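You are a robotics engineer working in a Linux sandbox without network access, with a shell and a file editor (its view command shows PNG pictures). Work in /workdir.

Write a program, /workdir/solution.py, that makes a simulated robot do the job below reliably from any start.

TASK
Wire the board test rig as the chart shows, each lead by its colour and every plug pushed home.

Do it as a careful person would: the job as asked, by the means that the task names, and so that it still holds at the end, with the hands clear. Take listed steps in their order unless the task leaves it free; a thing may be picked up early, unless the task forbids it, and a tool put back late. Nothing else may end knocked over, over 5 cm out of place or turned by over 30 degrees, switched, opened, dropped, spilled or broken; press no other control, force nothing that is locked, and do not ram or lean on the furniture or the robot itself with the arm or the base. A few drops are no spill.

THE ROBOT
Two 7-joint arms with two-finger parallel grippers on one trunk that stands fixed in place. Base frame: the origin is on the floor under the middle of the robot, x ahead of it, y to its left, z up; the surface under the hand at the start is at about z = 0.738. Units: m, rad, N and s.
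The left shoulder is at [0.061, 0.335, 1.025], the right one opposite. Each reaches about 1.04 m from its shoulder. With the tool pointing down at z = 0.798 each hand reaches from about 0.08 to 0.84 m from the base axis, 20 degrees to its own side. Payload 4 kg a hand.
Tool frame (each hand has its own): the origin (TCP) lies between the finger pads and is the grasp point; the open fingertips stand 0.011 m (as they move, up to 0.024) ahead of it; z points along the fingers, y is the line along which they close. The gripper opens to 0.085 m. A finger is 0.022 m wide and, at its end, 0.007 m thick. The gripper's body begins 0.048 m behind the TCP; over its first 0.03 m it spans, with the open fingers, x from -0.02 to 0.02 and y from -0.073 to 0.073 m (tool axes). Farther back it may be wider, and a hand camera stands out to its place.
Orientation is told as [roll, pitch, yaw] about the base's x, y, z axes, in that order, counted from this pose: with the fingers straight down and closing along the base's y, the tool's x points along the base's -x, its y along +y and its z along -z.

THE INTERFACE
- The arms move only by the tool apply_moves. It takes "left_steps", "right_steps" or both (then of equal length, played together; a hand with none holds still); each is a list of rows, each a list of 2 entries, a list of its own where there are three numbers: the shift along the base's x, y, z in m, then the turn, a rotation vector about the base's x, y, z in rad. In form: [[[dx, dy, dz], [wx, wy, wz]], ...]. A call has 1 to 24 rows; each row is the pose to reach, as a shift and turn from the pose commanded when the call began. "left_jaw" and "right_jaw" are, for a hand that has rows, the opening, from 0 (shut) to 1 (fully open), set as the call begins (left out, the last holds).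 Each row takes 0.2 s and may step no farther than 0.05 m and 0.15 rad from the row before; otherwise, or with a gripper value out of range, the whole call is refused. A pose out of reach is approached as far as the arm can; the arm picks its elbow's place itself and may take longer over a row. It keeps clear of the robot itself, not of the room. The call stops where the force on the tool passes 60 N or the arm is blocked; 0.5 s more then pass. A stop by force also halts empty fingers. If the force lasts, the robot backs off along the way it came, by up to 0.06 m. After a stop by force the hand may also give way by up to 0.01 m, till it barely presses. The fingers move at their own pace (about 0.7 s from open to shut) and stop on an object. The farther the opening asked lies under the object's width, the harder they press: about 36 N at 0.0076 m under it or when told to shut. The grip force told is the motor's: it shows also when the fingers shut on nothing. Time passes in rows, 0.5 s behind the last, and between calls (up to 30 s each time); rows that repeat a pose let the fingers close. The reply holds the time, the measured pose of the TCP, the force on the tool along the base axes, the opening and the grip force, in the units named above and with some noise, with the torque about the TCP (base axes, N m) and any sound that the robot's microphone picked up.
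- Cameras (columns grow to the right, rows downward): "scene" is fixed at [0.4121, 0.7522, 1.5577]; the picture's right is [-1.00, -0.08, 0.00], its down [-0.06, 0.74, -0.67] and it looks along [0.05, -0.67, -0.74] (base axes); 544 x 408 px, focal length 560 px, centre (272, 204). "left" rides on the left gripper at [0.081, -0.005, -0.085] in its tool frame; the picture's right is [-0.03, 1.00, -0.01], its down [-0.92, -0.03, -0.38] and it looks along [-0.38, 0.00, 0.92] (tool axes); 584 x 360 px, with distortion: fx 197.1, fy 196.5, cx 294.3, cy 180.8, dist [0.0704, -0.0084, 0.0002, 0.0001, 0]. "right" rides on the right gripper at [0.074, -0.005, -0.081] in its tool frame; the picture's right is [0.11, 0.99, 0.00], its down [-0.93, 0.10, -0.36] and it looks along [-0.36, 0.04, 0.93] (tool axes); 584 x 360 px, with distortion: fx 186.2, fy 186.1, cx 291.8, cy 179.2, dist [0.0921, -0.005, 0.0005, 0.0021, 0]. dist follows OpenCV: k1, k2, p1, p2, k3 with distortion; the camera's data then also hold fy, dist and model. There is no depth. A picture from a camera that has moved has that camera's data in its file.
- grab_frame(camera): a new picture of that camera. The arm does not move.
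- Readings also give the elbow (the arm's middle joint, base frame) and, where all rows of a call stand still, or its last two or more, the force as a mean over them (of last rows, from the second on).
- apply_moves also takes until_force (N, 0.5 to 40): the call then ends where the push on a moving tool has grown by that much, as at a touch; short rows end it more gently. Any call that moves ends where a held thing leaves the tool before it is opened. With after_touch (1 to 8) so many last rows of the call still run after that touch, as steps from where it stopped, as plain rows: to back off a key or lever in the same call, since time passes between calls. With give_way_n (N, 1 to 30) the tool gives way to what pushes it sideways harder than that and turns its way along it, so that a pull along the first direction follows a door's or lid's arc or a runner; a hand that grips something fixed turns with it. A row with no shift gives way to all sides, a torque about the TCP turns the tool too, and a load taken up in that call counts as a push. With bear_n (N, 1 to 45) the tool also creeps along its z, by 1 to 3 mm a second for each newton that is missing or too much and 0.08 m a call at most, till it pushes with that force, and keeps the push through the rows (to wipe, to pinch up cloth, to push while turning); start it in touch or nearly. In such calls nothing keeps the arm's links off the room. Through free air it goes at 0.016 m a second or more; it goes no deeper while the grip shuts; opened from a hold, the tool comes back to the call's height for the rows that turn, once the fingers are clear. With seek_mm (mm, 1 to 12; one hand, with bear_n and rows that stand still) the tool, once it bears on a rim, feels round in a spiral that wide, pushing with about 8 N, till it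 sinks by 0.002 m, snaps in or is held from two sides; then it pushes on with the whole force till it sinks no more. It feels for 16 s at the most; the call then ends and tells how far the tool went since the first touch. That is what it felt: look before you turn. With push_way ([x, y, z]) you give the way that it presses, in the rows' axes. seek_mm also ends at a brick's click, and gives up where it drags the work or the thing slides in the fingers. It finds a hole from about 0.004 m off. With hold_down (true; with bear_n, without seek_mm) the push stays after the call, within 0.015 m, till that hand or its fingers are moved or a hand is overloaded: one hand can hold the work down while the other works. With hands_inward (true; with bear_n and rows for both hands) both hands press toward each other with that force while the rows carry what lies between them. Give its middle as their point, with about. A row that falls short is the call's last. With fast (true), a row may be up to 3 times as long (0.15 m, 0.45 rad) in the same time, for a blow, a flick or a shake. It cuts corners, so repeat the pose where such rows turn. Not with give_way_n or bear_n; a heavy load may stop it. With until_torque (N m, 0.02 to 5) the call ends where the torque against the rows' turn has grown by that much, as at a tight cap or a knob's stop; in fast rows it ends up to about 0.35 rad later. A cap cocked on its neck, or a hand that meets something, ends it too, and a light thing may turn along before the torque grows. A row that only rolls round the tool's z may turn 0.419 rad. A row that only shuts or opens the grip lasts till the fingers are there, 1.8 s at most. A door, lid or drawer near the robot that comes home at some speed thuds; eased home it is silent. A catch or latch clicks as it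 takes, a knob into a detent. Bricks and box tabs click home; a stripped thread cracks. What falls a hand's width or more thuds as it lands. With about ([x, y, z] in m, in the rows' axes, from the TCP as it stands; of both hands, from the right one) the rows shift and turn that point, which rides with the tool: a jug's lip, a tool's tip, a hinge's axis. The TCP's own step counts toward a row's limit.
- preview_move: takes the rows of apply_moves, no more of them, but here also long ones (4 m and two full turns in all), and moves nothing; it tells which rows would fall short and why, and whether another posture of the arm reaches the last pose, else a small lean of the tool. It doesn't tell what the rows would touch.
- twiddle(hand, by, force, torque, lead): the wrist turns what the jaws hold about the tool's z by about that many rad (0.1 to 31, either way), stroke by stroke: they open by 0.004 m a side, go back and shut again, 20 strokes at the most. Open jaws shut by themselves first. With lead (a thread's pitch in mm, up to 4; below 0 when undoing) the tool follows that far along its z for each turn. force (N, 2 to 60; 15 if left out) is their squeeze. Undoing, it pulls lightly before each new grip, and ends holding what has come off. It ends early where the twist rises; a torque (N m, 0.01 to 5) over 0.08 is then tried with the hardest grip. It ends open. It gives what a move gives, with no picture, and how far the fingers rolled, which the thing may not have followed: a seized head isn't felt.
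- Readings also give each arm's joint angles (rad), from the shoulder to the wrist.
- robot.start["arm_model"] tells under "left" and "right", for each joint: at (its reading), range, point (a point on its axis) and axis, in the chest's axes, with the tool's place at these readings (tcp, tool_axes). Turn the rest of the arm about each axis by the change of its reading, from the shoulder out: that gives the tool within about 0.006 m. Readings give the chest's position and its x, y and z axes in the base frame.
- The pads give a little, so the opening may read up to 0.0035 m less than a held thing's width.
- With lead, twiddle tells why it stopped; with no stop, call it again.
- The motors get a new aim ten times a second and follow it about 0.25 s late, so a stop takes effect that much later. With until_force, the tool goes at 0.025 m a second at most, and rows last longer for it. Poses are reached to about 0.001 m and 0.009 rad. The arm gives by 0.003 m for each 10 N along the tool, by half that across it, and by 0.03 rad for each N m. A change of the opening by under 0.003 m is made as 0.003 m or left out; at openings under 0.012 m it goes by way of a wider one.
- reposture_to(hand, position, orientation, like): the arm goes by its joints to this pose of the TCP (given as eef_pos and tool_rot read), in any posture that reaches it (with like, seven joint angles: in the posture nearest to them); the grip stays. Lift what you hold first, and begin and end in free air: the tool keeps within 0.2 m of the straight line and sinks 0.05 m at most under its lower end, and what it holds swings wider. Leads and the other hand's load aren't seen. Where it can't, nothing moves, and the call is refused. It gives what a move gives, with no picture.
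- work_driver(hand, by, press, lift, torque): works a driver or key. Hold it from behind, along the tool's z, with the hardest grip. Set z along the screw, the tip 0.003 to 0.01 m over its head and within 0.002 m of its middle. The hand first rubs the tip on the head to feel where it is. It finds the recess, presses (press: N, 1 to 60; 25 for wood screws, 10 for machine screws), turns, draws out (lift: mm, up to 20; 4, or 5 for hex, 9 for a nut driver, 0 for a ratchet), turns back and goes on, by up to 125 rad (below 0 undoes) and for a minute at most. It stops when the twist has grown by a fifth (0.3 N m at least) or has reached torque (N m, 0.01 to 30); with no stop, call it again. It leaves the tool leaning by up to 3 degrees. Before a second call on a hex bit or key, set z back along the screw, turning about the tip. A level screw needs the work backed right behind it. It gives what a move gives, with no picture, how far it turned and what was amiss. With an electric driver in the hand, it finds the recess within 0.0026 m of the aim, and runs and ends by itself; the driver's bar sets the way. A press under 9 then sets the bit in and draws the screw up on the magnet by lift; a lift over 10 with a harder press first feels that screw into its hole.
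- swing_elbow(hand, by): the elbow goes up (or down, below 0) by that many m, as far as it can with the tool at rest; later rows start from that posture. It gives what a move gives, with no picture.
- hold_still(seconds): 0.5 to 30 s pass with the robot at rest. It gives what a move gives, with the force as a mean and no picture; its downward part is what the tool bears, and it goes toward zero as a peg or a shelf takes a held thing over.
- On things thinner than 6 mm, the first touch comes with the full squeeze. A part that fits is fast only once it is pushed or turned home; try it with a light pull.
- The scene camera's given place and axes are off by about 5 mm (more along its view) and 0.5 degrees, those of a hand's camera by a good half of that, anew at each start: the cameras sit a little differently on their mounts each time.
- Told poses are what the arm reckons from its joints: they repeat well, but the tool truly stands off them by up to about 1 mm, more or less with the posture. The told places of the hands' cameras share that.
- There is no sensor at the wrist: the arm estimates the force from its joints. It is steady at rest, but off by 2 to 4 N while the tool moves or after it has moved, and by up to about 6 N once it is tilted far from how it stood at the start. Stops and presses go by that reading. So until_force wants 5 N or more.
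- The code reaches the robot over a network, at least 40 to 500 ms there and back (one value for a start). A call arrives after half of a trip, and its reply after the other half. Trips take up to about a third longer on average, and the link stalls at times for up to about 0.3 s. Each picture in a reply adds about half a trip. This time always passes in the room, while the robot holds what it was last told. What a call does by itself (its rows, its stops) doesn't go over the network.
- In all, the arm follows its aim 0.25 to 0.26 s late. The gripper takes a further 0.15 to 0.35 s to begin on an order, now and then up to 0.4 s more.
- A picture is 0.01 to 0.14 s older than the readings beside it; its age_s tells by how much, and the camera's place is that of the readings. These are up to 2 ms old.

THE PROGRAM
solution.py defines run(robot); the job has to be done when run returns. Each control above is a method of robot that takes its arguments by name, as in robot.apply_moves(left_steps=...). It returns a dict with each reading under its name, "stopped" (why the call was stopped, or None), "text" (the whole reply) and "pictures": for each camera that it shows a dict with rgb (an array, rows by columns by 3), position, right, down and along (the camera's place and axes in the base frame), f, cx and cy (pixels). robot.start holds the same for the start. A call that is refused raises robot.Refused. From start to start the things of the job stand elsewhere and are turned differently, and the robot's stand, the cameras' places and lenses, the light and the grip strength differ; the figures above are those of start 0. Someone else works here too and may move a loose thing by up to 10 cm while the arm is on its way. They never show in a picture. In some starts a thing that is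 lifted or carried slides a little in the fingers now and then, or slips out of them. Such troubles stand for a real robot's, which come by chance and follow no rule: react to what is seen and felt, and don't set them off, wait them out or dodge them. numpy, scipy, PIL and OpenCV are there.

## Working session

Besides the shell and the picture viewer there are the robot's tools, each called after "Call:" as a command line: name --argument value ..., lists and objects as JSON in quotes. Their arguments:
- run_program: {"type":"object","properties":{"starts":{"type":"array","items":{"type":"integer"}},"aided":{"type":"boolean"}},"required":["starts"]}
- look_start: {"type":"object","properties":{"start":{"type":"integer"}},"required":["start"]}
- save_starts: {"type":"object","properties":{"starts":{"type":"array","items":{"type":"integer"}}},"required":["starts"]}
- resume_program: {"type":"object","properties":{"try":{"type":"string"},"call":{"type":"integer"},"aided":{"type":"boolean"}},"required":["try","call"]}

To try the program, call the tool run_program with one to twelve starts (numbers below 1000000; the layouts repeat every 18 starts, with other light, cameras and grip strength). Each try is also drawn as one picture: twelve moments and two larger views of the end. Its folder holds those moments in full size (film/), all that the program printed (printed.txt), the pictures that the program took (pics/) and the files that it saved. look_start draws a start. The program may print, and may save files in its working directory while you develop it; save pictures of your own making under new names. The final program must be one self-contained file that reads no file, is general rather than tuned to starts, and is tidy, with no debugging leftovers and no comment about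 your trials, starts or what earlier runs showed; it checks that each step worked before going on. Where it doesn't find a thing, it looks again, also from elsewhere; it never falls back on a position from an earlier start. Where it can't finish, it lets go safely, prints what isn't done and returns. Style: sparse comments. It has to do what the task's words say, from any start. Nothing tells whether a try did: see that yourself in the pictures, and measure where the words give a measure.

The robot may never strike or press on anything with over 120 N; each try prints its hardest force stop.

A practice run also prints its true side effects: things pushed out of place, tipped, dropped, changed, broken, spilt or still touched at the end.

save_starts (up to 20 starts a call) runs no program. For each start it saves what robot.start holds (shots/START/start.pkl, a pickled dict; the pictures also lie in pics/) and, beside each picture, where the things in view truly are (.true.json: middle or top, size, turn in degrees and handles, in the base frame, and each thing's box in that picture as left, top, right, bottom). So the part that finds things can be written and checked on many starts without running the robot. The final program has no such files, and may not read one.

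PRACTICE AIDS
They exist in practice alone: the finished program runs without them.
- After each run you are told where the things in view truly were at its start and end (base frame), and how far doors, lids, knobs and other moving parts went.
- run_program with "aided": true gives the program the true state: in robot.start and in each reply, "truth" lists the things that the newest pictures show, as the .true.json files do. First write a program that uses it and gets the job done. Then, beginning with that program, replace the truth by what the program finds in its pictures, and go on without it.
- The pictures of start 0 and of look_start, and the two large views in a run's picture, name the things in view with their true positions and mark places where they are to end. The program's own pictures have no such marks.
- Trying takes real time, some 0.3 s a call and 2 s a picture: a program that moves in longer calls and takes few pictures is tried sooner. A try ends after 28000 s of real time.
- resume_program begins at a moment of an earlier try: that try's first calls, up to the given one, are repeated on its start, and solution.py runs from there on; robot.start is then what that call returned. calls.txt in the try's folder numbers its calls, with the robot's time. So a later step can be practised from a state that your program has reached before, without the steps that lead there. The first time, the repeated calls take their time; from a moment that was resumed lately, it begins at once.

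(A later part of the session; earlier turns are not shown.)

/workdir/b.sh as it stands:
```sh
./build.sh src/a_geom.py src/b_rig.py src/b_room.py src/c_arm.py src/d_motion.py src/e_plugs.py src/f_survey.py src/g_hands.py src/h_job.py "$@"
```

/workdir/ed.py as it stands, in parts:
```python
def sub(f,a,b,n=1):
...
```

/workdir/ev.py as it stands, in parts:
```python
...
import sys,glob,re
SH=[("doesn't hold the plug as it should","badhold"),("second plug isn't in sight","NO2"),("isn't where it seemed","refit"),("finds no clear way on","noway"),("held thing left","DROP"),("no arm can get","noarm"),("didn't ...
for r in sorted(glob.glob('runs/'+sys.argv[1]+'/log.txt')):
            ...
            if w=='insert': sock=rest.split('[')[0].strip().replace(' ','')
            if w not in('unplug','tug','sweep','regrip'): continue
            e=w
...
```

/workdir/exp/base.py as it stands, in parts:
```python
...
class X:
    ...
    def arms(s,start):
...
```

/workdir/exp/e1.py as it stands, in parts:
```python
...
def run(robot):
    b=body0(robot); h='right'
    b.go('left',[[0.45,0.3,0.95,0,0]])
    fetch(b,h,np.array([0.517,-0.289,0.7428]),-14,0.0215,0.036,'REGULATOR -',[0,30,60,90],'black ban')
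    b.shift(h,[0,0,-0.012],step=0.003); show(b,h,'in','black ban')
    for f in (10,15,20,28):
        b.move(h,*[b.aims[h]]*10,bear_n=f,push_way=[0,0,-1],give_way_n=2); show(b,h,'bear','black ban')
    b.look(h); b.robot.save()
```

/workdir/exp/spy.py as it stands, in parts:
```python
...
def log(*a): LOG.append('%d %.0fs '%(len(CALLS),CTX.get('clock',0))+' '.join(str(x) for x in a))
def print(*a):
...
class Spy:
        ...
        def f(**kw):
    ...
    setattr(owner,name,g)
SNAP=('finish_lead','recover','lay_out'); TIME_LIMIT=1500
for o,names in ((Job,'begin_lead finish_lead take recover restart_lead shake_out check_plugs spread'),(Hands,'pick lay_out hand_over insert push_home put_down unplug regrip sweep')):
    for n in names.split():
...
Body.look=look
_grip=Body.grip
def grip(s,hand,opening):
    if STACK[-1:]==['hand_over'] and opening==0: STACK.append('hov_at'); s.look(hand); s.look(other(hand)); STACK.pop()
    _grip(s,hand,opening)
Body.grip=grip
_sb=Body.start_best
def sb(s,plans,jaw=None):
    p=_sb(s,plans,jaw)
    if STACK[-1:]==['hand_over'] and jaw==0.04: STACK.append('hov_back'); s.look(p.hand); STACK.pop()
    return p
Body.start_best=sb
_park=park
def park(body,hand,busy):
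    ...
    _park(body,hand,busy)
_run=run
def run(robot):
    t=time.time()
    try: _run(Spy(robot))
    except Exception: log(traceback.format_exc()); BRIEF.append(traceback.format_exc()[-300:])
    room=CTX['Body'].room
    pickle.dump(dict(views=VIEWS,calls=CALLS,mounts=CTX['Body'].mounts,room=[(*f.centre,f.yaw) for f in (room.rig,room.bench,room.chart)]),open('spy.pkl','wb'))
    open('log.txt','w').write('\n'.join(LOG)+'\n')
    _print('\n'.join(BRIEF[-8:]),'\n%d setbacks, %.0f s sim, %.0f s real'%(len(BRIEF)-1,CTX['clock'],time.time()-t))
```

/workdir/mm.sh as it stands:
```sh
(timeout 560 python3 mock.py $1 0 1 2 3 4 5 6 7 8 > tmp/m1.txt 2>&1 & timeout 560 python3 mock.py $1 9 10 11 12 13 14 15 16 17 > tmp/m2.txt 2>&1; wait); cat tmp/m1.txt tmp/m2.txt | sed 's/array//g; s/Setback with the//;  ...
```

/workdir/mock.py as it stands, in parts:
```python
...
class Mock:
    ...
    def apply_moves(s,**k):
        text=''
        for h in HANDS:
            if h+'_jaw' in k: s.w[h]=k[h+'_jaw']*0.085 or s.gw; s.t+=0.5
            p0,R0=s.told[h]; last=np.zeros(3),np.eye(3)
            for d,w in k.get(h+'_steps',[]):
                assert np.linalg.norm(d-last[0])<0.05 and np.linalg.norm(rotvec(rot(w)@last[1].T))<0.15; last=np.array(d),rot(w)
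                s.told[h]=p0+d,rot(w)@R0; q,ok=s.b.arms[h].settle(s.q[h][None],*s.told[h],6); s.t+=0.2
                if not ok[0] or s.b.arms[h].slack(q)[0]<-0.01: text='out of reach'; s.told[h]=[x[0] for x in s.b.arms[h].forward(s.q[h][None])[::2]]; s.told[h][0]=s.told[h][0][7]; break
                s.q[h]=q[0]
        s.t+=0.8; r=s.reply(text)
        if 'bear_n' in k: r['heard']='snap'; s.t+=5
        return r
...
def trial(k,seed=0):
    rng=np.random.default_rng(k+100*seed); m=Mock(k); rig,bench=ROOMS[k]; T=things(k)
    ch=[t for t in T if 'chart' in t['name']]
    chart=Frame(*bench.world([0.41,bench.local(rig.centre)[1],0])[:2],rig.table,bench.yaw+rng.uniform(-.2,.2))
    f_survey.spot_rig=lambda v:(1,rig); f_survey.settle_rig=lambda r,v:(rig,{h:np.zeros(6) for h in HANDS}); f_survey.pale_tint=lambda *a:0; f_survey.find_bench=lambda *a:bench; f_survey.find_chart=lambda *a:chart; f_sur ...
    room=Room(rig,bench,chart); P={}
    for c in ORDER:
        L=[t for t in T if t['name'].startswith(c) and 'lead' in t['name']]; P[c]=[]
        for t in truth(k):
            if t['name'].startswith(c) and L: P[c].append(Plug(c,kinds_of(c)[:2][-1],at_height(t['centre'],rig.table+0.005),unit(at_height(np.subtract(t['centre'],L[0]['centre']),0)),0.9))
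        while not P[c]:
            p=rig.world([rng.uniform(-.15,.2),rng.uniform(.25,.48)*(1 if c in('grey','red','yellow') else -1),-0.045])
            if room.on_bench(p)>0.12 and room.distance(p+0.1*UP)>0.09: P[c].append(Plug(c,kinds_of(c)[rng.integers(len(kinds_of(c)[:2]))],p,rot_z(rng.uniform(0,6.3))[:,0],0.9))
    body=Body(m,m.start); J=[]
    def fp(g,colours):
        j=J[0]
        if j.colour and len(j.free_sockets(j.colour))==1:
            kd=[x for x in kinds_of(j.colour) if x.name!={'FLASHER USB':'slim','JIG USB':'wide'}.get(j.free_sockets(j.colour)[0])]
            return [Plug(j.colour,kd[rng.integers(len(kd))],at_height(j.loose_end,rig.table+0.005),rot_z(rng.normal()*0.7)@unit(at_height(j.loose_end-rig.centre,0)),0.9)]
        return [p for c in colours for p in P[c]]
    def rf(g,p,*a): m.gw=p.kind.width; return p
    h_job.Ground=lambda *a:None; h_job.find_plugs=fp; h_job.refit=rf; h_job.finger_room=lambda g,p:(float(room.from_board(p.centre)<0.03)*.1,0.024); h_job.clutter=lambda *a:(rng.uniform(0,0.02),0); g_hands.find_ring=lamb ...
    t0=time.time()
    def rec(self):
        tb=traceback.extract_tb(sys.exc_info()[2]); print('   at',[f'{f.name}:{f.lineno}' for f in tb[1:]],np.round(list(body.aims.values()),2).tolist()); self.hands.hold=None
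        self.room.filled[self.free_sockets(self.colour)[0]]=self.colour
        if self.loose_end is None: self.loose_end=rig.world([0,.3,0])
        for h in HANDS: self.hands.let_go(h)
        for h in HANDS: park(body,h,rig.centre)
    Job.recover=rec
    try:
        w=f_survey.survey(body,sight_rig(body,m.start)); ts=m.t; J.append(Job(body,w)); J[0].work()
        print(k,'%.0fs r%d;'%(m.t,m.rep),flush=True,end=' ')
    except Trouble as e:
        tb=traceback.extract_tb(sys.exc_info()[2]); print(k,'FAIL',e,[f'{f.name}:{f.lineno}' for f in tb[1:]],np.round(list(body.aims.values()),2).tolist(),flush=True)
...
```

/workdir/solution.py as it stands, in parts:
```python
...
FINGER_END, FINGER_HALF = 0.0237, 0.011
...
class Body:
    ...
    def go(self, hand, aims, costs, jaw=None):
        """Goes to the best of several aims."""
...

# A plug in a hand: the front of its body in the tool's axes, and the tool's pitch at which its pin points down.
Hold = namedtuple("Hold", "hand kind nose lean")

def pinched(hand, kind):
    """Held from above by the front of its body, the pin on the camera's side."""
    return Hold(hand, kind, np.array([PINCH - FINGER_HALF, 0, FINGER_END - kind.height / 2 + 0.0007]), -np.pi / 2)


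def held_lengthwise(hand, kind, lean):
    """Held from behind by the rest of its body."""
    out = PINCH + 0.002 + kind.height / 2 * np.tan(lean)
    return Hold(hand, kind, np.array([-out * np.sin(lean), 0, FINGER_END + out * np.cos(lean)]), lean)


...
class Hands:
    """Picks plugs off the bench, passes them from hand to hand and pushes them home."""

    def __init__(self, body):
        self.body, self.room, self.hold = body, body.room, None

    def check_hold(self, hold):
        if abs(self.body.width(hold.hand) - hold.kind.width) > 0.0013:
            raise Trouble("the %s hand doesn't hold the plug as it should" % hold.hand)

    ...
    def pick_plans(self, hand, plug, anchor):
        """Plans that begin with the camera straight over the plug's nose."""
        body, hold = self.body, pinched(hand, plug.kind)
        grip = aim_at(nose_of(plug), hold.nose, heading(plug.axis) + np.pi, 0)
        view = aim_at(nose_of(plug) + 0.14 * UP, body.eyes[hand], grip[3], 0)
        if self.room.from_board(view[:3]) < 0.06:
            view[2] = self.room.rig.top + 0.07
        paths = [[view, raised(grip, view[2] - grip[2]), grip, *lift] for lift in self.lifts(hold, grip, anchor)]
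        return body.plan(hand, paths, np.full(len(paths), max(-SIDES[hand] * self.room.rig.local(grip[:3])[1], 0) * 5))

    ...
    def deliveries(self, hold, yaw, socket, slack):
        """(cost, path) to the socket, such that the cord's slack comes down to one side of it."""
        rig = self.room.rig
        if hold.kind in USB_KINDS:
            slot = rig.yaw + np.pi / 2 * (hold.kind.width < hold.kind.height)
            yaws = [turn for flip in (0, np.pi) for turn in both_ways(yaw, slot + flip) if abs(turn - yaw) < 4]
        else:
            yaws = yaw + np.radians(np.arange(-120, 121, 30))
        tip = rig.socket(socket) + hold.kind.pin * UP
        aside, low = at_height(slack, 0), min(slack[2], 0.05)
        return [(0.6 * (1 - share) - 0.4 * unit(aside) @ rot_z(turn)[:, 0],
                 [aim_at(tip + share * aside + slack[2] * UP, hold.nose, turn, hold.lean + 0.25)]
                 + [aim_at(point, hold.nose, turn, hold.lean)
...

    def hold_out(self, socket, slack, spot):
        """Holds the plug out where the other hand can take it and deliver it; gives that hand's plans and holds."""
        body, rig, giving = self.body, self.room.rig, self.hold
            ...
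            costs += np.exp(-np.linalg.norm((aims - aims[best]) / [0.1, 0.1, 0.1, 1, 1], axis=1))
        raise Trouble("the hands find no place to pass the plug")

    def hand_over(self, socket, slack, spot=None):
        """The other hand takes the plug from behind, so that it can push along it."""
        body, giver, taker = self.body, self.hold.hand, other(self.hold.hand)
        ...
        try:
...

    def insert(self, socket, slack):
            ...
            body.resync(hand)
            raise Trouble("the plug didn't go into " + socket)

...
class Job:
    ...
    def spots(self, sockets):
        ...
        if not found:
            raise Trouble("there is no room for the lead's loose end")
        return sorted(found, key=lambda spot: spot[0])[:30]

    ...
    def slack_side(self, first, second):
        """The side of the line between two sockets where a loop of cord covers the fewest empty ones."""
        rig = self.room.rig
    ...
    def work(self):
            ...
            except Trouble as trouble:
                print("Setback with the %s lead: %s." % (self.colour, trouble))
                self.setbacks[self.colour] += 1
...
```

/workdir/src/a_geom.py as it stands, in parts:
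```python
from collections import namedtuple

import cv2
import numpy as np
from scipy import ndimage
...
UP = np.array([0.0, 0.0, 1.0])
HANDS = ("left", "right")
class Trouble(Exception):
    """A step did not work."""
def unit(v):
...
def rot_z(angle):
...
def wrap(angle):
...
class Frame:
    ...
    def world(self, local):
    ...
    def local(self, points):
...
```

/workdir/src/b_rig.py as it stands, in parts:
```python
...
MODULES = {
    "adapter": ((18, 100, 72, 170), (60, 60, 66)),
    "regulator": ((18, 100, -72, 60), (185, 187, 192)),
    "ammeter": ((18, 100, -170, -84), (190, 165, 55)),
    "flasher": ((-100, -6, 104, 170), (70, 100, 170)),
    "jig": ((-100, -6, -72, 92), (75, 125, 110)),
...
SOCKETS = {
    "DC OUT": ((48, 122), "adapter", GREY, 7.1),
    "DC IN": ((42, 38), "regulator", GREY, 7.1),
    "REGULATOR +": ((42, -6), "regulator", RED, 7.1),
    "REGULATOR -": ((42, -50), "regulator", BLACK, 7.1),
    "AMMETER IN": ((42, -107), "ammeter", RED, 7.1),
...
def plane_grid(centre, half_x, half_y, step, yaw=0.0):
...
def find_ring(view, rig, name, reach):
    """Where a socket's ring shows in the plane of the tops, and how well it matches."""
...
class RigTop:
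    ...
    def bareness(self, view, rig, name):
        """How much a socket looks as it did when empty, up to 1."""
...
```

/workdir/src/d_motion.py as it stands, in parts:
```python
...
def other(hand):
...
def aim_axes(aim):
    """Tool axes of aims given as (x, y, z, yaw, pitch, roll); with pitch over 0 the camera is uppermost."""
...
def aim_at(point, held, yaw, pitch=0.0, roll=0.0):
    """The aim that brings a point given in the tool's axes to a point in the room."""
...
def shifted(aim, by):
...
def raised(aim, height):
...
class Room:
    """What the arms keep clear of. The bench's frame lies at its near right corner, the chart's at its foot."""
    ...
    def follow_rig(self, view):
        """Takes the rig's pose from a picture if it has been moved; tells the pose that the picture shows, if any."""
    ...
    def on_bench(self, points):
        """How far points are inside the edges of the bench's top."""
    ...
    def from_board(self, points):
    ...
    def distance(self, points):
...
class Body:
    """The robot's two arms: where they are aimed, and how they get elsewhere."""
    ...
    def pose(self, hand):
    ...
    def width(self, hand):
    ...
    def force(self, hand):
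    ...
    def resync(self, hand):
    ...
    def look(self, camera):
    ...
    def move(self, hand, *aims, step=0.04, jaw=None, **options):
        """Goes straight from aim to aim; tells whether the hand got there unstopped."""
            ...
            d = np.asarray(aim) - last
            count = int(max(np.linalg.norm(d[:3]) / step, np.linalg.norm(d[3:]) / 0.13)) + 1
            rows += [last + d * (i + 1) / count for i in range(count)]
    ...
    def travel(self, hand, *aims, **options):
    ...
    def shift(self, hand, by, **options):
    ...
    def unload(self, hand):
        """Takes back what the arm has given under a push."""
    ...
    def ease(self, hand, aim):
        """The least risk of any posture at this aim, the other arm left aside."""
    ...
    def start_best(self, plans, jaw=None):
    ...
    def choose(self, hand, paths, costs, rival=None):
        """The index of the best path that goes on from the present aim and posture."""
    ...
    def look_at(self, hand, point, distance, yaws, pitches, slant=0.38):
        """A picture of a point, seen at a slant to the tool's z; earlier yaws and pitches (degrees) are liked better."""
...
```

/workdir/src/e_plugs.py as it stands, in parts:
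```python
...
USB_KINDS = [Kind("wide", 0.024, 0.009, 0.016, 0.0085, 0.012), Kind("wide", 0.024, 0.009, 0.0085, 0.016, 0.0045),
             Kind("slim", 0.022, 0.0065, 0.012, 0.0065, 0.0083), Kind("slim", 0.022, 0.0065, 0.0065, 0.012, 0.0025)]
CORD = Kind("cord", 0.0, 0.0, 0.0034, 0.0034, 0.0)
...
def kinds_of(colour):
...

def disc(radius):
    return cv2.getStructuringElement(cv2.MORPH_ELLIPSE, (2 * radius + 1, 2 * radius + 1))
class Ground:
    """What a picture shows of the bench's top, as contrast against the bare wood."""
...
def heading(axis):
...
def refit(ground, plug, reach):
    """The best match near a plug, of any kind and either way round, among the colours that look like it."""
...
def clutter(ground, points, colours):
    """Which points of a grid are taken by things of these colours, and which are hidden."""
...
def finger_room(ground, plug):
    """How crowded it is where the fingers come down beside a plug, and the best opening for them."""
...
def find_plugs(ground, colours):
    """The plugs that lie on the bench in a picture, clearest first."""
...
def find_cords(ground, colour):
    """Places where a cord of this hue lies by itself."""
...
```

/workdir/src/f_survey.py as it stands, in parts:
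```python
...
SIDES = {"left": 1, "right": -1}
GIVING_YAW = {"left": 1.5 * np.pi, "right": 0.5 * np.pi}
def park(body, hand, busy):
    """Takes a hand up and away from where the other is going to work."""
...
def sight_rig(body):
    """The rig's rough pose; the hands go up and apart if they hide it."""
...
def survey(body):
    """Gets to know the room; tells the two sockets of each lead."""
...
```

```bash
cd /workdir && cat > src/g_hands.py <<'EOF'
from f_survey import *

HANG = 0.37  # from a held plug down to the tip of the lead's loose end
PINCH = 0.0085  # how much of a plug's body the picking hand holds
SNAG = 10  # the pull (N) that tells that a lead is caught
DRAW = 0.7  # the slope at which a cord is drawn from under the board

# A plug in a hand: the front of its body in the tool's axes, and the tool's pitch at which its pin points down.
Hold = namedtuple("Hold", "hand kind nose lean")


def pinched(hand, kind):
    """Held from above by the front of its body, the pin on the camera's side."""
    clearance = -0.0004 if kind is CORD else 0.0007
    return Hold(hand, kind, np.array([PINCH - FINGER_HALF, 0, FINGER_END - kind.height / 2 + clearance]), -np.pi / 2)


def held_lengthwise(hand, kind, lean):
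    """Held from behind by the rest of its body."""
    out = PINCH + 0.002 + FINGER_HALF * np.sin(lean)
    return Hold(hand, kind, np.array([-out * np.sin(lean), 0, FINGER_END + out * np.cos(lean)]), lean)


def nose_of(plug):
    return plug.centre + plug.axis * plug.kind.body / 2


def at_height(point, z):
    return np.array([point[0], point[1], z])


def both_ways(yaw, goal):
    turn = wrap(goal - yaw)
    return yaw + turn, yaw + turn - np.copysign(2 * np.pi, turn)


def withdrawn(aim):
    return shifted(aim, -0.11 * rot_z(aim[3])[:, 0])


def taking(hold, point, yaw, pitch):
    """The way in from the side to a plug that is held out; closing across the other hand's grip sets it straight."""
    side = SIDES[hold.hand]
    at = aim_at(point, hold.nose, yaw + side * np.pi / 2, hold.lean, side * (pitch + np.pi / 2))
    aside, _, ahead = aim_axes(at * [1, 1, 1, 1, 0, 1]).T
    return shifted(at, 0.07 * aside - 0.03 * ahead), shifted(at, -0.012 * ahead), at


class Hands:
    """Picks plugs off the bench, passes them from hand to hand and pushes them home."""

    def __init__(self, body):
        self.body, self.room, self.hold, self.seated = body, body.room, None, {}

    def check_hold(self, hold):
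        if abs(self.body.width(hold.hand) - hold.kind.width) > (0.0028 if hold.kind is CORD else 0.0013):
            raise Trouble("the %s hand doesn't hold it as it should" % hold.hand)

    def holding(self):
        return self.hold is not None and self.body.width(self.hold.hand) > 0.0005

    def follow(self, paths, costs):
        best = self.body.choose(self.hold.hand, paths, np.array(costs))
        self.body.travel(self.hold.hand, *paths[best])
        return best

    def draws(self, hold, plug, grip):
        """(cost, aims) that draw the cord out along the plug, if it may run under the rig's board."""
        rig, line = self.room.rig, nose_of(plug) - np.outer(np.linspace(0, 0.18, 19), plug.axis)
        near = line[self.room.from_board(line) < 0.02]
        if not len(near):
            return []
        outward = rig.axes[:, 1] * np.sign(rig.local(plug.centre)[1])
        taut, found = min(np.linalg.norm(line[0] - near[0]) + 0.04, 0.18), []
        for cost, way in ((0, plug.axis + outward), (0.2, outward), (0.4, plug.axis)):
            yaw, slope = both_ways(grip[3], heading(way) + np.pi)[0], unit(way) * np.cos(DRAW) + UP * np.sin(DRAW)
            found.append((cost, [aim_at(near[0] + length * slope, hold.nose, yaw, DRAW) for length in (taut, 0.36)]))
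        return found

    def lifts(self, hold, plug, grip, anchor):
        """(cost, path) up from a grip, till the lead hangs free or toward the socket of its other end, and on to the rig."""
        rig, up, found = self.room.rig, raised(grip, 0.04), []
        if anchor is None:
            aside, draws = np.copysign(0.29, rig.local(grip[:3])[1]), self.draws(hold, plug, grip)
            tops = [rig.centre + self.room.bench.axes @ [x, aside, HANG] for x in (0.02, -0.06, -0.13)]
        else:
            tops, draws = [at_height(anchor + share * (grip[:3] - anchor), rig.top + 0.15) for share in (0.6, 0.3)], []
        middle = np.array([min(rig.centre[0] - 0.04, 0.5), rig.centre[1], tops[0][2] + 0.03])
        for (i, top), yaw, pitch in product(enumerate(tops), both_ways(grip[3], GIVING_YAW[hold.hand]), (0, -0.4, -0.8)):
            high = aim_at(top, hold.nose, yaw, pitch)
            for cost, aims in draws + [(2 * bool(draws), [raised(grip, 0.07), (2 * raised(grip, 0.07) + high) / 3])]:
                found.append((cost + 0.05 * i - 0.05 * pitch, [up, *aims, high, aim_at(middle, hold.nose, yaw, -0.7)]))
        return zip(*found)

    def pick_plans(self, hand, plug, anchor):
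        """Plans that begin with the camera straight over the plug's nose."""
        body, hold = self.body, pinched(hand, plug.kind)
        grip = aim_at(nose_of(plug), hold.nose, heading(plug.axis) + np.pi)
        view = aim_at(nose_of(plug) + 0.14 * UP, body.eyes[hand], grip[3])
        if self.room.from_board(view[:3]) < 0.06:
            view[2] = self.room.rig.top + 0.07
        costs, lifts = self.lifts(hold, plug, grip, anchor)
        return body.plan(hand, [[view, raised(grip, view[2] - grip[2]), grip, *lift] for lift in lifts], costs)

    def pick(self, hand, plug, opening, anchor):
        body, hold = self.body, pinched(hand, plug.kind)
        now = body.aims[hand]
        grip = aim_at(nose_of(plug), hold.nose, both_ways(now[3], heading(plug.axis) + np.pi)[0])
        above, (costs, lifts) = raised(grip, now[2] - grip[2]), self.lifts(hold, plug, grip, anchor)
        lift = lifts[body.choose(hand, [[above, grip, *lift] for lift in lifts], np.array(costs))]
        body.travel(hand, above, raised(grip, 0.022), jaw=opening, step=0.03)
        body.travel(hand, grip, step=0.005)
        if body.force(hand)[2] > 16:
            raise Trouble("a finger came down on something")
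        body.grip(hand, 0)
        kind = min([CORD] if plug.kind is CORD else kinds_of(plug.colour), key=lambda kind: abs(kind.width - body.width(hand)))
        pos, axes = body.pose(hand)
        nose = (at_height(nose_of(plug), self.room.rig.table + kind.height / 2) - pos) @ axes
        hold = hold._replace(kind=kind, nose=nose * [1, 0, 1])
        self.check_hold(hold)
        self.hold = hold
        body.travel(hand, *lift[:2], step=0.03)
        if anchor is not None:
            body.travel(hand, *lift[2:4], step=0.03)
        elif not self.pull(*lift[2:4]):
            self.free_lead(grip, lift)

    def pull(self, *aims):
        """Lifts a lead on with care; tells whether it came along."""
        body, hand = self.body, self.hold.hand
        for aim in aims:
            for _ in range(3):
                if body.move(hand, aim, until_force=SNAG):
                    break
                self.check_hold(self.hold)
                if np.linalg.norm(body.force(hand)) > 0.8 * SNAG:
                    return False
            else:
                return False
        return True

    def free_lead(self, grip, lift):
        """Gets out a lead that is caught under the board, or else lays its plug back."""
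        body, hand = self.body, self.hold.hand
        try:
            body.travel(hand, lift[1], step=0.02)
            with self.rig_tipped(other(hand)):
                came = self.pull(lift[2])
            if not (came and self.pull(lift[3])):
                raise Trouble("the lead is caught")
        except Trouble:
            if self.holding():
                body.move(hand, lift[1], lift[0], raised(grip, 0.004), step=0.02)
            self.let_go(hand)
            raise

    @contextmanager
    def rig_tipped(self, hand):
        """Holds the rig's left end up by a finger's width, by the one module that the fingers can span."""
        body, rig = self.body, self.room.rig
        if hand != "right":
            raise Trouble("the lead is caught")
        _, x, y0, y1 = np.divide(MODULES["flasher"][0], 1000)
        place, tips = np.array([x - 0.018, (y0 + y1) / 2, -0.015]), 0.016 * UP
        grips = [aim_at(rig.world(place), tips, rig.yaw + turn, pitch) for pitch in (0, 0.3, -0.3) for turn in (0, np.pi)]
        paths = [[raised(grip, 0.09), raised(grip, 0.03)] for grip in grips]
        grip = grips[body.start_best(body.plan(hand, paths, [abs(grip[4]) for grip in grips]), jaw=y1 - y0 + 0.005).index]
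        seen = self.room.follow_rig(body.look(hand)) or rig
        grip = aim_at(seen.world(place), tips, grip[3] + seen.yaw - rig.yaw, grip[4])
        try:
            body.travel(hand, raised(grip, 0.025), step=0.02)
            body.travel(hand, grip, until_force=SNAG)
            body.grip(hand, 0)
            if abs(body.width(hand) - (y1 - y0)) > 0.005:
                raise Trouble("the rig can't be gripped")
            try:
                body.travel(hand, raised(grip, 0.02), step=0.003)
                yield
            finally:
                body.move(hand, raised(grip, 0.002), step=0.003)
        finally:
            body.grip(hand, y1 - y0 + 0.005)
            body.shift(hand, 0.1 * UP, step=0.02)
            park(body, hand, body.aims[other(hand)])

    def lay_out(self, spots):
        """Sets the lead's hanging end down at one of the (cost, socket, place) spots; tells where it comes to lie."""
        hold, rig = self.hold, self.room.rig
        now, paths, costs, ends = self.body.aims[hold.hand], [], [], []
        tilts = [(pitch, 0) for pitch in np.copysign([0, 0.4, 0.8], hold.lean)] + [now[4:]]
        for cost, socket, place in spots:
            inward = unit(at_height(rig.socket(socket) - place, 0))
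            across = rig.local(now[:3])[1] * rig.local(place)[1] < 0.03
            high = rig.top + HANG + (0.03 if across else 0)
            for turn, tilt in product((0, -0.6, 0.6, -1.3, 1.3), tilts):
                top = place - 0.04 * rot_z(now[3] + turn)[:, 0]
                points = [at_height(top + 0.03 * inward, high), at_height(top, rig.table + HANG),
                          at_height(top + 0.12 * inward, rig.table + HANG - 0.12)]
                paths.append([aim_at(point, hold.nose, now[3] + turn, *tilt) for point in points])
                costs.append(cost)
                ends.append(place + 0.04 * inward)
        return ends[self.follow(paths, costs)]

    def socket_yaws(self, kind, yaw):
        """The yaws round the given one at which a hand can seat this kind of plug."""
        if kind not in USB_KINDS:
            return yaw + np.radians(np.arange(-120, 121, 30))
        slot = self.room.rig.yaw + np.pi / 2 * (kind.width < kind.height)
        return [turn for flip in (0, np.pi) for turn in both_ways(yaw, slot + flip) if abs(turn - yaw) < 4]

    def deliveries(self, hold, yaw, socket, slack):
        """(cost, path) to the socket, such that the cord's slack comes down to one side of it."""
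        goal = self.room.rig.socket(socket)
        tip, aside, low = goal + hold.kind.pin * UP, at_height(slack, 0), min(slack[2], 0.05)
        return [(0.6 * (1 - share) - 0.4 * unit(aside) @ rot_z(turn)[:, 0],
                 [aim_at(tip + share * aside + slack[2] * UP, hold.nose, turn, hold.lean + 0.25)]
                 + [aim_at(point, hold.nose, turn, hold.lean) for point in (tip + share * aside + low * UP, tip + low * UP, goal)])
                for turn in self.socket_yaws(hold.kind, yaw) for share in (1, 0.5, 0)]

    def hold_out(self, socket, slack, spot):
        """Holds the plug out where the other hand can take it and deliver it; gives that hand's plans and holds."""
        body, rig, giving = self.body, self.room.rig, self.hold
        taker, now, goal = other(giving.hand), body.aims[giving.hand], rig.socket(socket)
        holds = [held_lengthwise(taker, crosswise(giving.kind), lean) for lean in (0, 0.22, 0.44)]
        facing = both_ways(now[3], GIVING_YAW[giving.hand])[0]
        height = 0.17 if spot is None else HANG + 0.03
        meets = [(at_height(goal + share * (now[:3] - goal) - [back, 0, 0], rig.top + height), facing + turn, pitch)
                 for share, back, turn, pitch in product((0.8, 0.4, 0, -0.4), (0, 0.08), (0, -0.5, 0.5), (-0.8, -0.5))]
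        aims = [aim_at(point, giving.nose, yaw, pitch) for point, yaw, pitch in meets]
        costs = np.array([0.01 * i + max(body.ease(taker, aim) for aim in taking(holds[0], *meet)[::2])
                          for i, meet in enumerate(meets)])
        for limit in (3, 3.5, 4, 5, np.inf, np.inf):
            best = body.choose(giving.hand, [[aim, withdrawn(aim)] for aim in aims], costs)
            body.travel(giving.hand, aims[best])
            (pos, axes), options = body.pose(giving.hand), []
            for hold in holds:
                way = taking(hold, pos + axes @ giving.nose, *meets[best][1:])
                yaw = way[0][3]
                detours = [[]] if spot is None else [
                    [aim_at(at_height(spot, rig.top + height), hold.nose, yaw + turn, 0.4)] for turn in (-0.6, 0.6)]
                options += [(hold, cost + 2 * hold.lean, [*way, *detour, *path])
                            for detour in detours for cost, path in self.deliveries(hold, yaw, socket, slack)]
            plans = body.plan(taker, [option[2] for option in options], [option[1] for option in options], rival=False)
            if any(plan.cost < limit for plan in plans):
                return plans, [option[0] for option in options]
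            costs += np.exp(-np.linalg.norm((aims - aims[best]) / [0.1, 0.1, 0.1, 1, 1, 1], axis=1))
        raise Trouble("the hands find no place to pass the plug")

    def hand_over(self, socket, slack, spot=None):
        """The other hand takes the plug from behind, so that it can push along it."""
        body, giver, taker = self.body, self.hold.hand, other(self.hold.hand)
        plans, holds = self.hold_out(socket, slack, spot)
        plan = body.start_best(plans, jaw=0.044)
        self.check_hold(self.hold)
        aside, behind, at = plan.path[:3]
        body.travel(taker, (aside + 3 * behind) / 4, behind, (behind + at) / 2, at, step=0.02)
        body.grip(taker, 0)
        try:
            self.check_hold(holds[plan.index])
        except Trouble:
            body.grip(taker, 0.044)
            body.travel(taker, behind, aside, step=0.02)
            raise
        body.grip(giver, 0.03)
        self.hold = holds[plan.index]
        body.move(giver, withdrawn(body.aims[giver]), step=0.025)
        self.check_hold(self.hold)
        park(body, giver, max(plan.path, key=lambda aim: SIDES[giver] * aim[1]))

    def insert(self, socket, slack):
        body, hold, rig = self.body, self.hold, None
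        hand = hold.hand
        for _ in range(3):
            if rig is not self.room.rig:
                rig = self.room.rig
                costs, paths = zip(*self.deliveries(hold, body.aims[hand][3], socket, slack))
                *path, home = paths[body.choose(hand, paths, np.array(costs))]
                body.travel(hand, *path, raised(home, hold.kind.pin + 0.03))
                view = body.look(hand)
                ring, score = find_ring(view, self.room.follow_rig(view) or rig, socket, 0.006)
        if score > 0.6:
            home = shifted(home, ring - rig.socket(socket))
        body.travel(hand, raised(home, hold.kind.pin + 0.004), step=0.01)
        if not self.push_home(home):
            body.shift(hand, (hold.kind.pin + 0.01) * UP, step=0.004)
            body.resync(hand)
            raise Trouble("the plug didn't go into " + socket)
        self.seated[socket] = hold, home[3]

    def push_home(self, home):
        """Feels for the socket and pushes; tells whether the plug snapped in."""
        body, hand = self.body, self.hold.hand
        snaps = body.heard.count("snap")
        for options in ({"bear_n": 28, "seek_mm": 4}, {"bear_n": 45, "give_way_n": 2}, {"bear_n": 45, "seek_mm": 7}):
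            body.move(hand, *[body.aims[hand]] * 4, push_way=[0, 0, -1], **options)
            body.unload(hand)
            if body.heard.count("snap") > snaps or body.aims[hand][2] < home[2] - 0.006:
                break
        return body.heard.count("snap") > snaps

    def unplug(self, socket):
        body, (hold, yaw), goal = self.body, self.seated[socket], self.room.rig.socket(socket)
        hand, homes = hold.hand, [aim_at(goal, hold.nose, turn, hold.lean) for turn in self.socket_yaws(hold.kind, yaw)]
        park(body, other(hand), goal)
        plans = body.plan(hand, [[raised(home, 0.1), home] for home in homes], [abs(home[3] - yaw) for home in homes])
        above, home = body.start_best(plans, jaw=hold.kind.width + 0.012).path
        body.travel(hand, home, until_force=SNAG)
        body.grip(hand, 0)
        pops, self.hold = body.heard.count("pop"), hold
        body.travel(hand, raised(home, 0.035), step=0.003)
        if body.heard.count("pop") == pops:
            body.move(hand, home, step=0.003)
            self.let_go(hand)
            raise Trouble("the plug doesn't come out of " + socket)

    def let_go(self, hand):
        self.hold = None
        self.body.grip(hand, self.body.width(hand) + 0.012)
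        self.body.shift(hand, max(self.room.rig.top + 0.15 - self.body.aims[hand][2], 0) * UP, step=0.025)
        self.body.resync(hand)

    def put_down(self, lines, height):
        """Comes down from this height along one of the (cost, first place, last place) lines and lets go."""
        hold, rig = self.hold, self.room.rig
        now, paths, costs = self.body.aims[hold.hand], [], []
        pitches = (0, -0.3) if hold.lean < 0 else (1.0, 0.7)
        for (cost, first, last), turn, pitch in product(lines, (0, -0.7, 0.7, -1.5, 1.5, -2.3, 2.3), pitches):
            low = 0.009 + hold.kind.pin * np.cos(pitch - hold.lean)
            points = [at_height(first, rig.table + height), at_height(last, rig.table + low + 0.03), at_height(last, rig.table + low)]
            paths.append([raised(now, max(rig.top + 0.15 - now[2], 0))] + [aim_at(point, hold.nose, now[3] + turn, pitch) for point in points])
            costs.append(cost)
        self.follow(paths, costs)
        self.let_go(hold.hand)
EOF
cat > src/h_job.py <<'EOF'
from g_hands import *

# Leads whose loops can hang off the rig's edges come first.
ORDER = ["grey", "white", "green", "blue", "black", "red", "yellow"]
MOST_SETBACKS = 8


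class Job:
    def __init__(self, body, wiring):
        self.body, self.room, self.hands, self.wiring = body, body.room, Hands(body), wiring
        self.grounds, self.loose_ends, self.tried = [], {}, []
        self.colour, self.setbacks = None, dict.fromkeys(wiring, 0)

    def free_sockets(self, colour):
        return [name for name in self.wiring[colour] if name not in self.room.filled]

    def anchor(self, colour):
        """The socket that already holds one end of this lead, if any."""
        return next((name for name in self.wiring[colour] if name in self.room.filled), None)

    def open_leads(self):
        return [colour for colour in ORDER if self.free_sockets(colour) and self.setbacks[colour] < MOST_SETBACKS]

    def side_of(self, point):
        return "left" if self.room.rig.local(point)[1] > 0 else "right"

    def look_down(self, point, distance):
        hand = self.side_of(point)
        park(self.body, other(hand), point)
        yaws = np.degrees(GIVING_YAW[hand] + self.room.bench.yaw) + np.array([0, 30, -30, 90, -90, 180])
        return Ground(self.body.look_at(hand, at_height(point, self.room.rig.table), distance, yaws, [5, -10], 0.12), self.room)

    def look_around(self):
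        """Looks at the bench on both sides of the rig, from elsewhere after each setback."""
        x, y = [(0.03, 0.33), (0.13, 0.28), (-0.05, 0.28), (0.05, 0.4)][sum(self.setbacks.values()) % 4]
        self.grounds = [self.look_down(self.room.rig.centre + self.room.bench.axes @ [x, SIDES[side] * y, 0], 0.32)
                        for side in sorted(HANDS, key=lambda hand: self.body.aims[hand][2])]

    def places(self):
        """Places on the bench where a plug can be picked up again, and what speaks against each."""
        room = self.room
        grid = plane_grid(at_height(room.rig.centre, room.rig.table), 0.3, 0.55, 0.002, room.bench.yaw)
        taken, hidden = zip(*[clutter(ground, grid, set(ORDER) - {self.colour}) for ground in self.grounds])
        crowding = cv2.blur(25.0 * np.any(taken, 0) + 4 * np.all(hidden, 0), (51, 51))[::15, ::15].ravel()
        places = grid[::15, ::15].reshape(-1, 3)
        reach = np.min([np.linalg.norm((places - arm.shoulder)[:, :2], axis=1) for arm in self.body.arms.values()], 0)
        margin = np.minimum.reduce([room.on_bench(places), room.from_board(places) - 0.03,
                                    room.distance(places + 0.15 * UP) - 0.04, 0.75 - reach])
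        return places[margin > 0.06], (crowding + 20 * np.maximum(0.11 - margin, 0))[margin > 0.06]

    def spots(self, sockets):
        """The best places for the loose end of a lead that goes to one of these sockets, as (cost, socket, place)."""
        room, (places, costs), found = self.room, self.places(), []
        for socket in sockets:
            foot = at_height(room.rig.socket(socket), room.rig.table)
            length = np.linalg.norm(places - foot, axis=1)
            over_rig = length * np.mean(room.from_board(np.linspace(foot, places, 20)) < 0, 0)
            drawn_in = room.from_board(foot + (places - foot) * 0.16 / length[:, None])
            totals = costs + 6 * over_rig - 12 * drawn_in - 3 * length
            found += [(totals[i], socket, places[i]) for i in np.flatnonzero((0.15 < length) & (length < 0.27))]
        if not found:
            raise Trouble("there is no room for the lead's loose end")
        return sorted(found, key=lambda spot: spot[0])[:30]

    def lines(self):
        """The best stretches of bench for a whole lead, as (cost, first place, last place)."""
        (places, costs), found = self.places(), []
        for place, cost in zip(places, costs):
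            totals = costs + 30 * np.abs(np.linalg.norm(places - place, axis=1) - 0.16)
            away = np.linalg.norm((place - self.loose_ends[self.colour])[:2])
            found.append((cost + totals.min() + 3 * away, places[totals.argmin()], place))
        return sorted(found, key=lambda line: line[0])[:60]

    def take(self, options):
        """Picks up the most promising of the (promise, plug) options that a hand can get at; tells whether there was one."""
        def tries(plug):
            return sum(np.linalg.norm(plug.centre - place) < 0.008 for place in self.tried)

        options = sorted(options, key=lambda option: 0.2 * tries(option[1]) - option[0])
        for plug in [plug for _, plug in options if tries(plug) < 2][:6]:
            hand, socket = self.side_of(plug.centre), self.anchor(plug.colour)
            anchor = socket and self.room.rig.socket(socket)
            plans = self.hands.pick_plans(hand, plug, anchor)
            if plans:
                self.colour, self.loose_ends[plug.colour] = plug.colour, plug.centre
                self.tried.append(plug.centre)
                self.body.start_best(plans, jaw=0.025)
                self.hands.pick(hand, *self.inspect(hand, plug), anchor)
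                return True
        return False

    def inspect(self, hand, plug):
        """A plug or a piece of cord as it shows from close by, and the opening for it."""
        ground = Ground(self.body.look(hand), self.room)
        if plug.kind is CORD:
            for cord in sorted(find_cords(ground, plug.colour), key=lambda cord: np.linalg.norm(cord.centre - plug.centre)):
                if np.linalg.norm(cord.centre - plug.centre) < 0.03:
                    return cord._replace(axis=cord.axis * np.sign(cord.axis @ plug.axis)), 0.014
        else:
            close = refit(ground, plug, 0.008)
            if close.score > 0.6 and close.colour == plug.colour:
                return close, finger_room(ground, close)[1]
        raise Trouble("it isn't where it seemed to be")

    def take_plug(self, grounds, colours):
        options = []
        for ground in grounds:
            for plug in find_plugs(ground, colours):
                crowding, rank = finger_room(ground, plug)[0], ORDER.index(plug.colour) + self.setbacks[plug.colour]
                if plug.score > 0.65 and crowding < 0.1:
                    options.append((plug.score - 2 * crowding + 0.05 * ((plug.kind.name == "wide") - rank), plug))
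        return self.take(options)

    def take_cord(self, colours):
        """Takes a lead by its cord, if possible a little behind a plug."""
        options = []
        for ground, colour in product(self.grounds, colours):
            ends = [plug.centre for plug in find_plugs(ground, [colour])]
            for cord in find_cords(ground, colour):
                end = min(ends, key=lambda end: np.linalg.norm(end - cord.centre), default=2 * cord.centre - self.room.rig.centre)
                cord = cord._replace(axis=cord.axis * np.copysign(1, cord.axis @ (end - cord.centre)))
                options.append((cord.score - 3 * abs(np.linalg.norm(end - cord.centre) - 0.06), cord))
        return self.take(options)

    def plug_in(self, socket, slack):
        hand = self.hands.hold.hand
        self.hands.insert(socket, slack)
        self.room.filled[socket] = self.colour
        self.hands.let_go(hand)

    def begin_lead(self):
        self.look_around()
        if not self.take_plug(self.grounds, self.open_leads()):
            self.take_cord(self.open_leads())
            raise Trouble("no plug lies free")
        sockets = self.wiring[self.colour]
        spots = self.spots({"wide": sockets[:1], "slim": sockets[1:]}.get(self.hands.hold.kind.name, sockets))
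        _, socket, place = spots[0]
        spots = [spot for spot in spots if spot[1] == socket and self.side_of(spot[2]) == self.side_of(place)]
        slack = 0.06 * unit(at_height(place - self.room.rig.socket(socket), 0)) + 0.035 * UP
        crossing = self.side_of(place) != self.hands.hold.hand
        if crossing:
            self.hands.hand_over(socket, slack, place)
        self.loose_ends[self.colour] = self.hands.lay_out(spots)
        if not crossing:
            self.hands.hand_over(socket, slack)
        self.plug_in(socket, slack)

    def slack_side(self, first, second):
        """The side of the line between two sockets where a loop of cord covers the fewest empty ones."""
        rig = self.room.rig
        side, middle = unit(np.cross(UP, rig.socket(second) - rig.socket(first))), (rig.socket(first) + rig.socket(second)) / 2
        empty = np.array([rig.socket(name) for name in SOCKETS if name not in self.room.filled]) - middle
        return min((side, -side), key=lambda way: np.exp(-np.linalg.norm(empty - 0.07 * way, axis=1) ** 2 / 0.08 ** 2).sum())

    def finish_lead(self):
        anchor, (socket,), colours = self.anchor(self.colour), self.free_sockets(self.colour), [self.colour]
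        if not self.take_plug([self.look_down(self.loose_ends[self.colour], 0.22)], colours):
            self.look_around()
            if not self.take_plug(self.grounds, colours):
                if not self.take_cord(colours):
                    self.hands.unplug(anchor)
                    del self.room.filled[anchor]
                raise Trouble("its second plug doesn't lie free")
        slack = 0.08 * self.slack_side(anchor, socket) + 0.11 * UP
        self.hands.hand_over(socket, slack)
        self.plug_in(socket, slack)

    def lay_aside(self):
        """Lays the lead that is in hand where it can be taken up afresh."""
        hand, anchor = self.hands.hold.hand, self.anchor(self.colour)
        park(self.body, other(hand), self.loose_ends[self.colour])
        if anchor:
            self.hands.put_down([(cost, place, place) for cost, _, place in self.spots([anchor])], 0.17)
        else:
            self.hands.put_down(self.lines(), HANG + 0.03)
        self.loose_ends[self.colour] = self.body.aims[hand][:3]

    def clear_hands(self):
        for hand in HANDS:
            self.hands.let_go(hand)
        for hand in HANDS:
            park(self.body, hand, self.room.rig.centre)

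    def check_rig(self):
        """Sees whether the rig has been moved or a plug has come out."""
        room = self.room
        hand = min(HANDS, key=lambda hand: np.linalg.norm(self.body.arms[hand].shoulder - room.rig.centre))
        park(self.body, other(hand), room.rig.centre)
        view = self.body.look_at(hand, room.rig.centre, 0.28, [180, 150, 210, 90, 270], [15, 30], 0.12)
        room.follow_rig(view)

    def attempt(self, step):
        try:
            step()
        except Trouble as trouble:
            print("Setback with the %s lead: %s." % (self.colour, trouble))
            return False
        return True

    def work(self):
        while self.open_leads():
            self.colour = max(self.open_leads(), key=lambda colour: self.anchor(colour) is not None)
            if not self.attempt(self.finish_lead if self.anchor(self.colour) else self.begin_lead):
                self.setbacks[self.colour] += 1
                if self.hands.holding():
                    self.attempt(self.lay_aside)
                self.attempt(self.clear_hands)
                self.attempt(self.check_rig)
            elif not self.open_leads():
                self.attempt(self.check_rig)
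        self.attempt(self.clear_hands)


def run(robot):
    body = Body(robot, robot.start)
    wiring = survey(body)
    if wiring is None:
        print("Not done: no lead is wired, as the rig and its chart couldn't be made out.")
        return
    job = Job(body, wiring)
    job.work()
    for colour in wiring:
        if job.free_sockets(colour):
            print("Not done: the %s lead isn't in %s." % (colour, " and ".join(job.free_sockets(colour))))
EOF
cat > tmp/e.py <<'EOF'
from ed import *
sub('a','from collections import namedtuple\n','from collections import namedtuple\nfrom contextlib import contextmanager\nfrom itertools import product\n')
sub('e','def disc(','''def crosswise(kind):
    """The same plug, turned a quarter round its pin."""
    return USB_KINDS[USB_KINDS.index(kind) ^ 1] if kind in USB_KINDS else kind


def disc(''')
t=open('mock.py').read()
t=t.replace("f_survey.settle_rig=lambda r,v:(rig,{h:np.zeros(6) for h in HANDS})","f_survey.settle_rig=lambda r,v:(rig,{h:np.zeros(6) for h in HANDS},[]); f_survey.RigTop=lambda *a:None; Room.follow_rig=lambda s,v:s.rig")
t=t.replace("h_job.clutter=lambda *a:(rng.uniform(0,0.02),0)","h_job.clutter=lambda g,G,c:(cv2.resize(rng.uniform(0,1,(8,14)),G.shape[1::-1])*0.04>rng.uniform(0,1,G.shape[:2]),np.zeros(G.shape[:2],bool))")
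t=t.replace("j.loose_end,","j.loose_ends[j.colour],").replace("j.loose_end-","j.loose_ends[j.colour]-").replace("*.1,0.024","*.05,0.024")
a=t.index("    def rec(self):"); b=t.index("    try:\n        w=")
t=t[:a]+'''    h_job.find_cords=lambda *a:[]
    def att(self,step):
        try: step()
        except Trouble as e:
            tb=traceback.extract_tb(sys.exc_info()[2]); print('\\n  ',k,self.colour,e,[f'{f.name}' for f in tb[1:]],np.round(list(body.aims.values()),2).tolist() if VERB else '')
            if step.__name__ in('begin_lead','finish_lead') and 'forced' not in str(e):
                self.hands.hold=None; self.room.filled[self.free_sockets(self.colour)[0]]=self.colour
                if self.free_sockets(self.colour): self.room.filled[self.free_sockets(self.colour)[0]]=self.colour
            return False
        return True
    Job.attempt=att
'''+t[b:]
t=t.replace("f_survey.survey(body,sight_rig(body,m.start))","f_survey.survey(body)").replace("ROOMS=","VERB=0\nROOMS=")
open('mock.py','w').write(t)
EOF
PYTHONPATH=. python3 tmp/e.py; time python3 mock.py 0 0
```

```text
   0 white the left hand doesn't hold it as it should ['begin_lead', 'hand_over', 'check_hold'] 
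0 797s r5; 
real	0m19.101s
user	0m18.608s
sys	0m0.247s
```

```bash
cd /workdir && cat > tmp/e.py <<'EOF'
from ed import *
sub('mock.py',"s.w[h]=k[h+'_jaw']*0.085 or s.gw;","s.w[h]=k[h+'_jaw']*0.085 or (s.gw2 if s.w[other(h)]==s.gw else s.gw);")
sub('mock.py',"m.gw=p.kind.width;","m.gw=p.kind.width; m.gw2=p.kind.height;")
EOF
PYTHONPATH=. python3 tmp/e.py; bash mm.sh 0
```

```text
0 865s r6; Traceback (most recent call last):
 File "/workdir/mock.py", line 80, in <module>
 for k in sys.argv[2:]: trial(int(k),int(sys.argv[1]))
 ~~~~~^^^^^^^^^^^^^^^^^^^^^^^^^
 File "/workdir/mock.py", line 75, in trial
 w=f_survey.survey(body); ts=m.t; J.append(Job(body,w)); J[0].work()
 ~~~~~~~~~^^
 File "/workdir/src/h_job.py", line 204, in work
 if not self.attempt(self.finish_lead if self.anchor(self.colour) else self.begin_lead):
 ~~~~~~~~~~~~^^^^^^^^^^^^^^^^^^^^^^^^^^^^^^^^^^^^^^^^^^^^^^^^^^^^^^^^^^^^^^^^^^^
 File "/workdir/mock.py", line 65, in att
 try: step()
 ~~~~^^
 File "/workdir/src/h_job.py", line 144, in begin_lead
 self.loose_ends[self.colour] = self.hands.lay_out(spots)
 ~~~~~~~~~~~~~~~~~~^^^^^^^
 File "/workdir/src/g_hands.py", line 202, in lay_out
 return ends[self.follow(paths, costs)]
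 ~~~~~~~~~~~^^^^^^^^^^^^^^
 File "/workdir/src/g_hands.py", line 64, in follow
 self.body.travel(self.hold.hand, *paths[best])
 ~~~~~~~~~~~~~~~~^^^^^^^^^^^^^^^^^^^^^^^^^^^^^^
 File "/workdir/src/d_motion.py", line 160, in travel
 if not self.move(hand, *aims, **options):
 ~~~~~~~~~^^^^^^^^^^^^^^^^^^^^^^^^
 File "/workdir/src/d_motion.py", line 152, in move
 self.call("apply_moves", **{hand + "_steps": steps}, **options)
 ~~~~~~~~~^^^^^^^^^^^^^^^^^^^^^^^^^^^^^^^^^^^^^^^^^^^^^^^^^^^^^^
 File "/workdir/src/d_motion.py", line 108, in call
 self.state = getattr(self.robot, control)(**arguments)
 ~~~~~~~~~~~~~~~~~~~~~~~~~~~~^^^^^^^^^^^^^
 File "/workdir/mock.py", line 28, in apply_moves
 assert np.linalg.norm(d-last[0])<0.05 and np.linalg.norm(rotvec(rot(w)@last[1].T))<0.15; last=np.(d),rot(w)
 ^^^^^^^^^^^^^^^^^^^^^^^^^^^^^^^^^^^^^^^^^^^^^^^^^^^^^^^^^^^^^^^^^^^^^^^^^^^^^^^^
AssertionError
9 892s r4; 10 866s r7; 11 918s r11; 12 918s r11; 13 893s r5; 14 913s r16; 15 898s r2; 16 912s r11; 17 906s r12; 
```

```bash
cd /workdir && cat > tmp/e.py <<'EOF'
from ed import *
sub('d',"np.linalg.norm(d[3:]) / 0.13))","np.hypot(abs(d[3]) + abs(d[4]), d[5]) / 0.145))")
t=open('exp/spy.py').read()
a=t.index('_grip=Body.grip'); b=t.index('_run=run')
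t=t[:a]+'''_grip=Body.grip
def grip(s,hand,opening):
    if STACK[-1:]==['hand_over'] and opening==0: STACK.append('hov_at'); s.look(hand); STACK.pop()
    _grip(s,hand,opening)
Body.grip=grip
_fr=Room.follow_rig
def fr(s,view):
    old=s.rig; r=_fr(s,view)
    log('  rig',r and ((r.centre-old.centre)[:2]*1000).round(1),r and round(np.degrees(r.yaw-old.yaw),1),'MOVED'*(s.rig is not old),{n:round(float(s.rig_top.bareness(view,r or old,n)),2) for n in SOCKETS} if STACK[-1]=='check_rig' else '')
    return r
Room.follow_rig=fr
'''+t[b:]
t=t.replace("SNAP=('finish_lead','recover','lay_out'); TIME_LIMIT=1500","SNAP=('finish_lead','begin_lead','lay_aside','free_lead'); TIME_LIMIT=1700")
t=t.replace("take recover restart_lead shake_out check_plugs spread","take take_cord lay_aside clear_hands check_rig look_around").replace("unplug regrip sweep","unplug free_lead pull").replace("len(BRIEF)-1","len(BRIEF)").replace("BRIEF[-8:]","BRIEF[-2:]")
open('exp/spy.py','w').write(t)
sub('ev.py',"('unplug','tug','sweep','regrip')","('unplug','take_cord','free_lead')")
sub('ev.py','''SH=[("doesn't hold the plug as it should","badhold"),("second plug isn't in sight","NO2")''','''SH=[("doesn't hold it","badhold"),("came down on","landed"),("second plug doesn't","NO2")''')
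sub('ev.py','no plug is in sight','no plug lies')
sub('ev.py',"        else:\n            last=w","        elif w=='rig':\n            if 'MOVED' not in rest and 'None' not in rest: continue\n            e='rig'+rest.split('{')[0].replace('MOVED','').strip()\n        elif w=='Traceback': e='TRACEBACK'\n        else:\n            last=w")
sub('ph.py',"home[4]","home[4]")
EOF
PYTHONPATH=. python3 tmp/e.py; bash mm.sh 1
```

```text
0 872s r9; 1 898s r13; 2 866s r2; 3 856s r2; 
 4 blue no plug lies free ['begin_lead'] 
4 793s r5; 5 878s r7; 6 917s r19; 7 892s r9; 8 877s r2; 9 901s r9; 10 889s r13; 11 920s r9; 12 886s r10; 13 899s r5; 14 929s r13; 15 858s r4; 
 16 white no plug lies free ['begin_lead'] 

 16 green no plug lies free ['begin_lead'] 
16 699s r5; 17 892s r9; 
```

```bash
cd /workdir
sed -i 's/TIME_LIMIT=[0-9]*/TIME_LIMIT=480/' exp/spy.py && bash b.sh exp/spy.py
```

```text
(no output)
```

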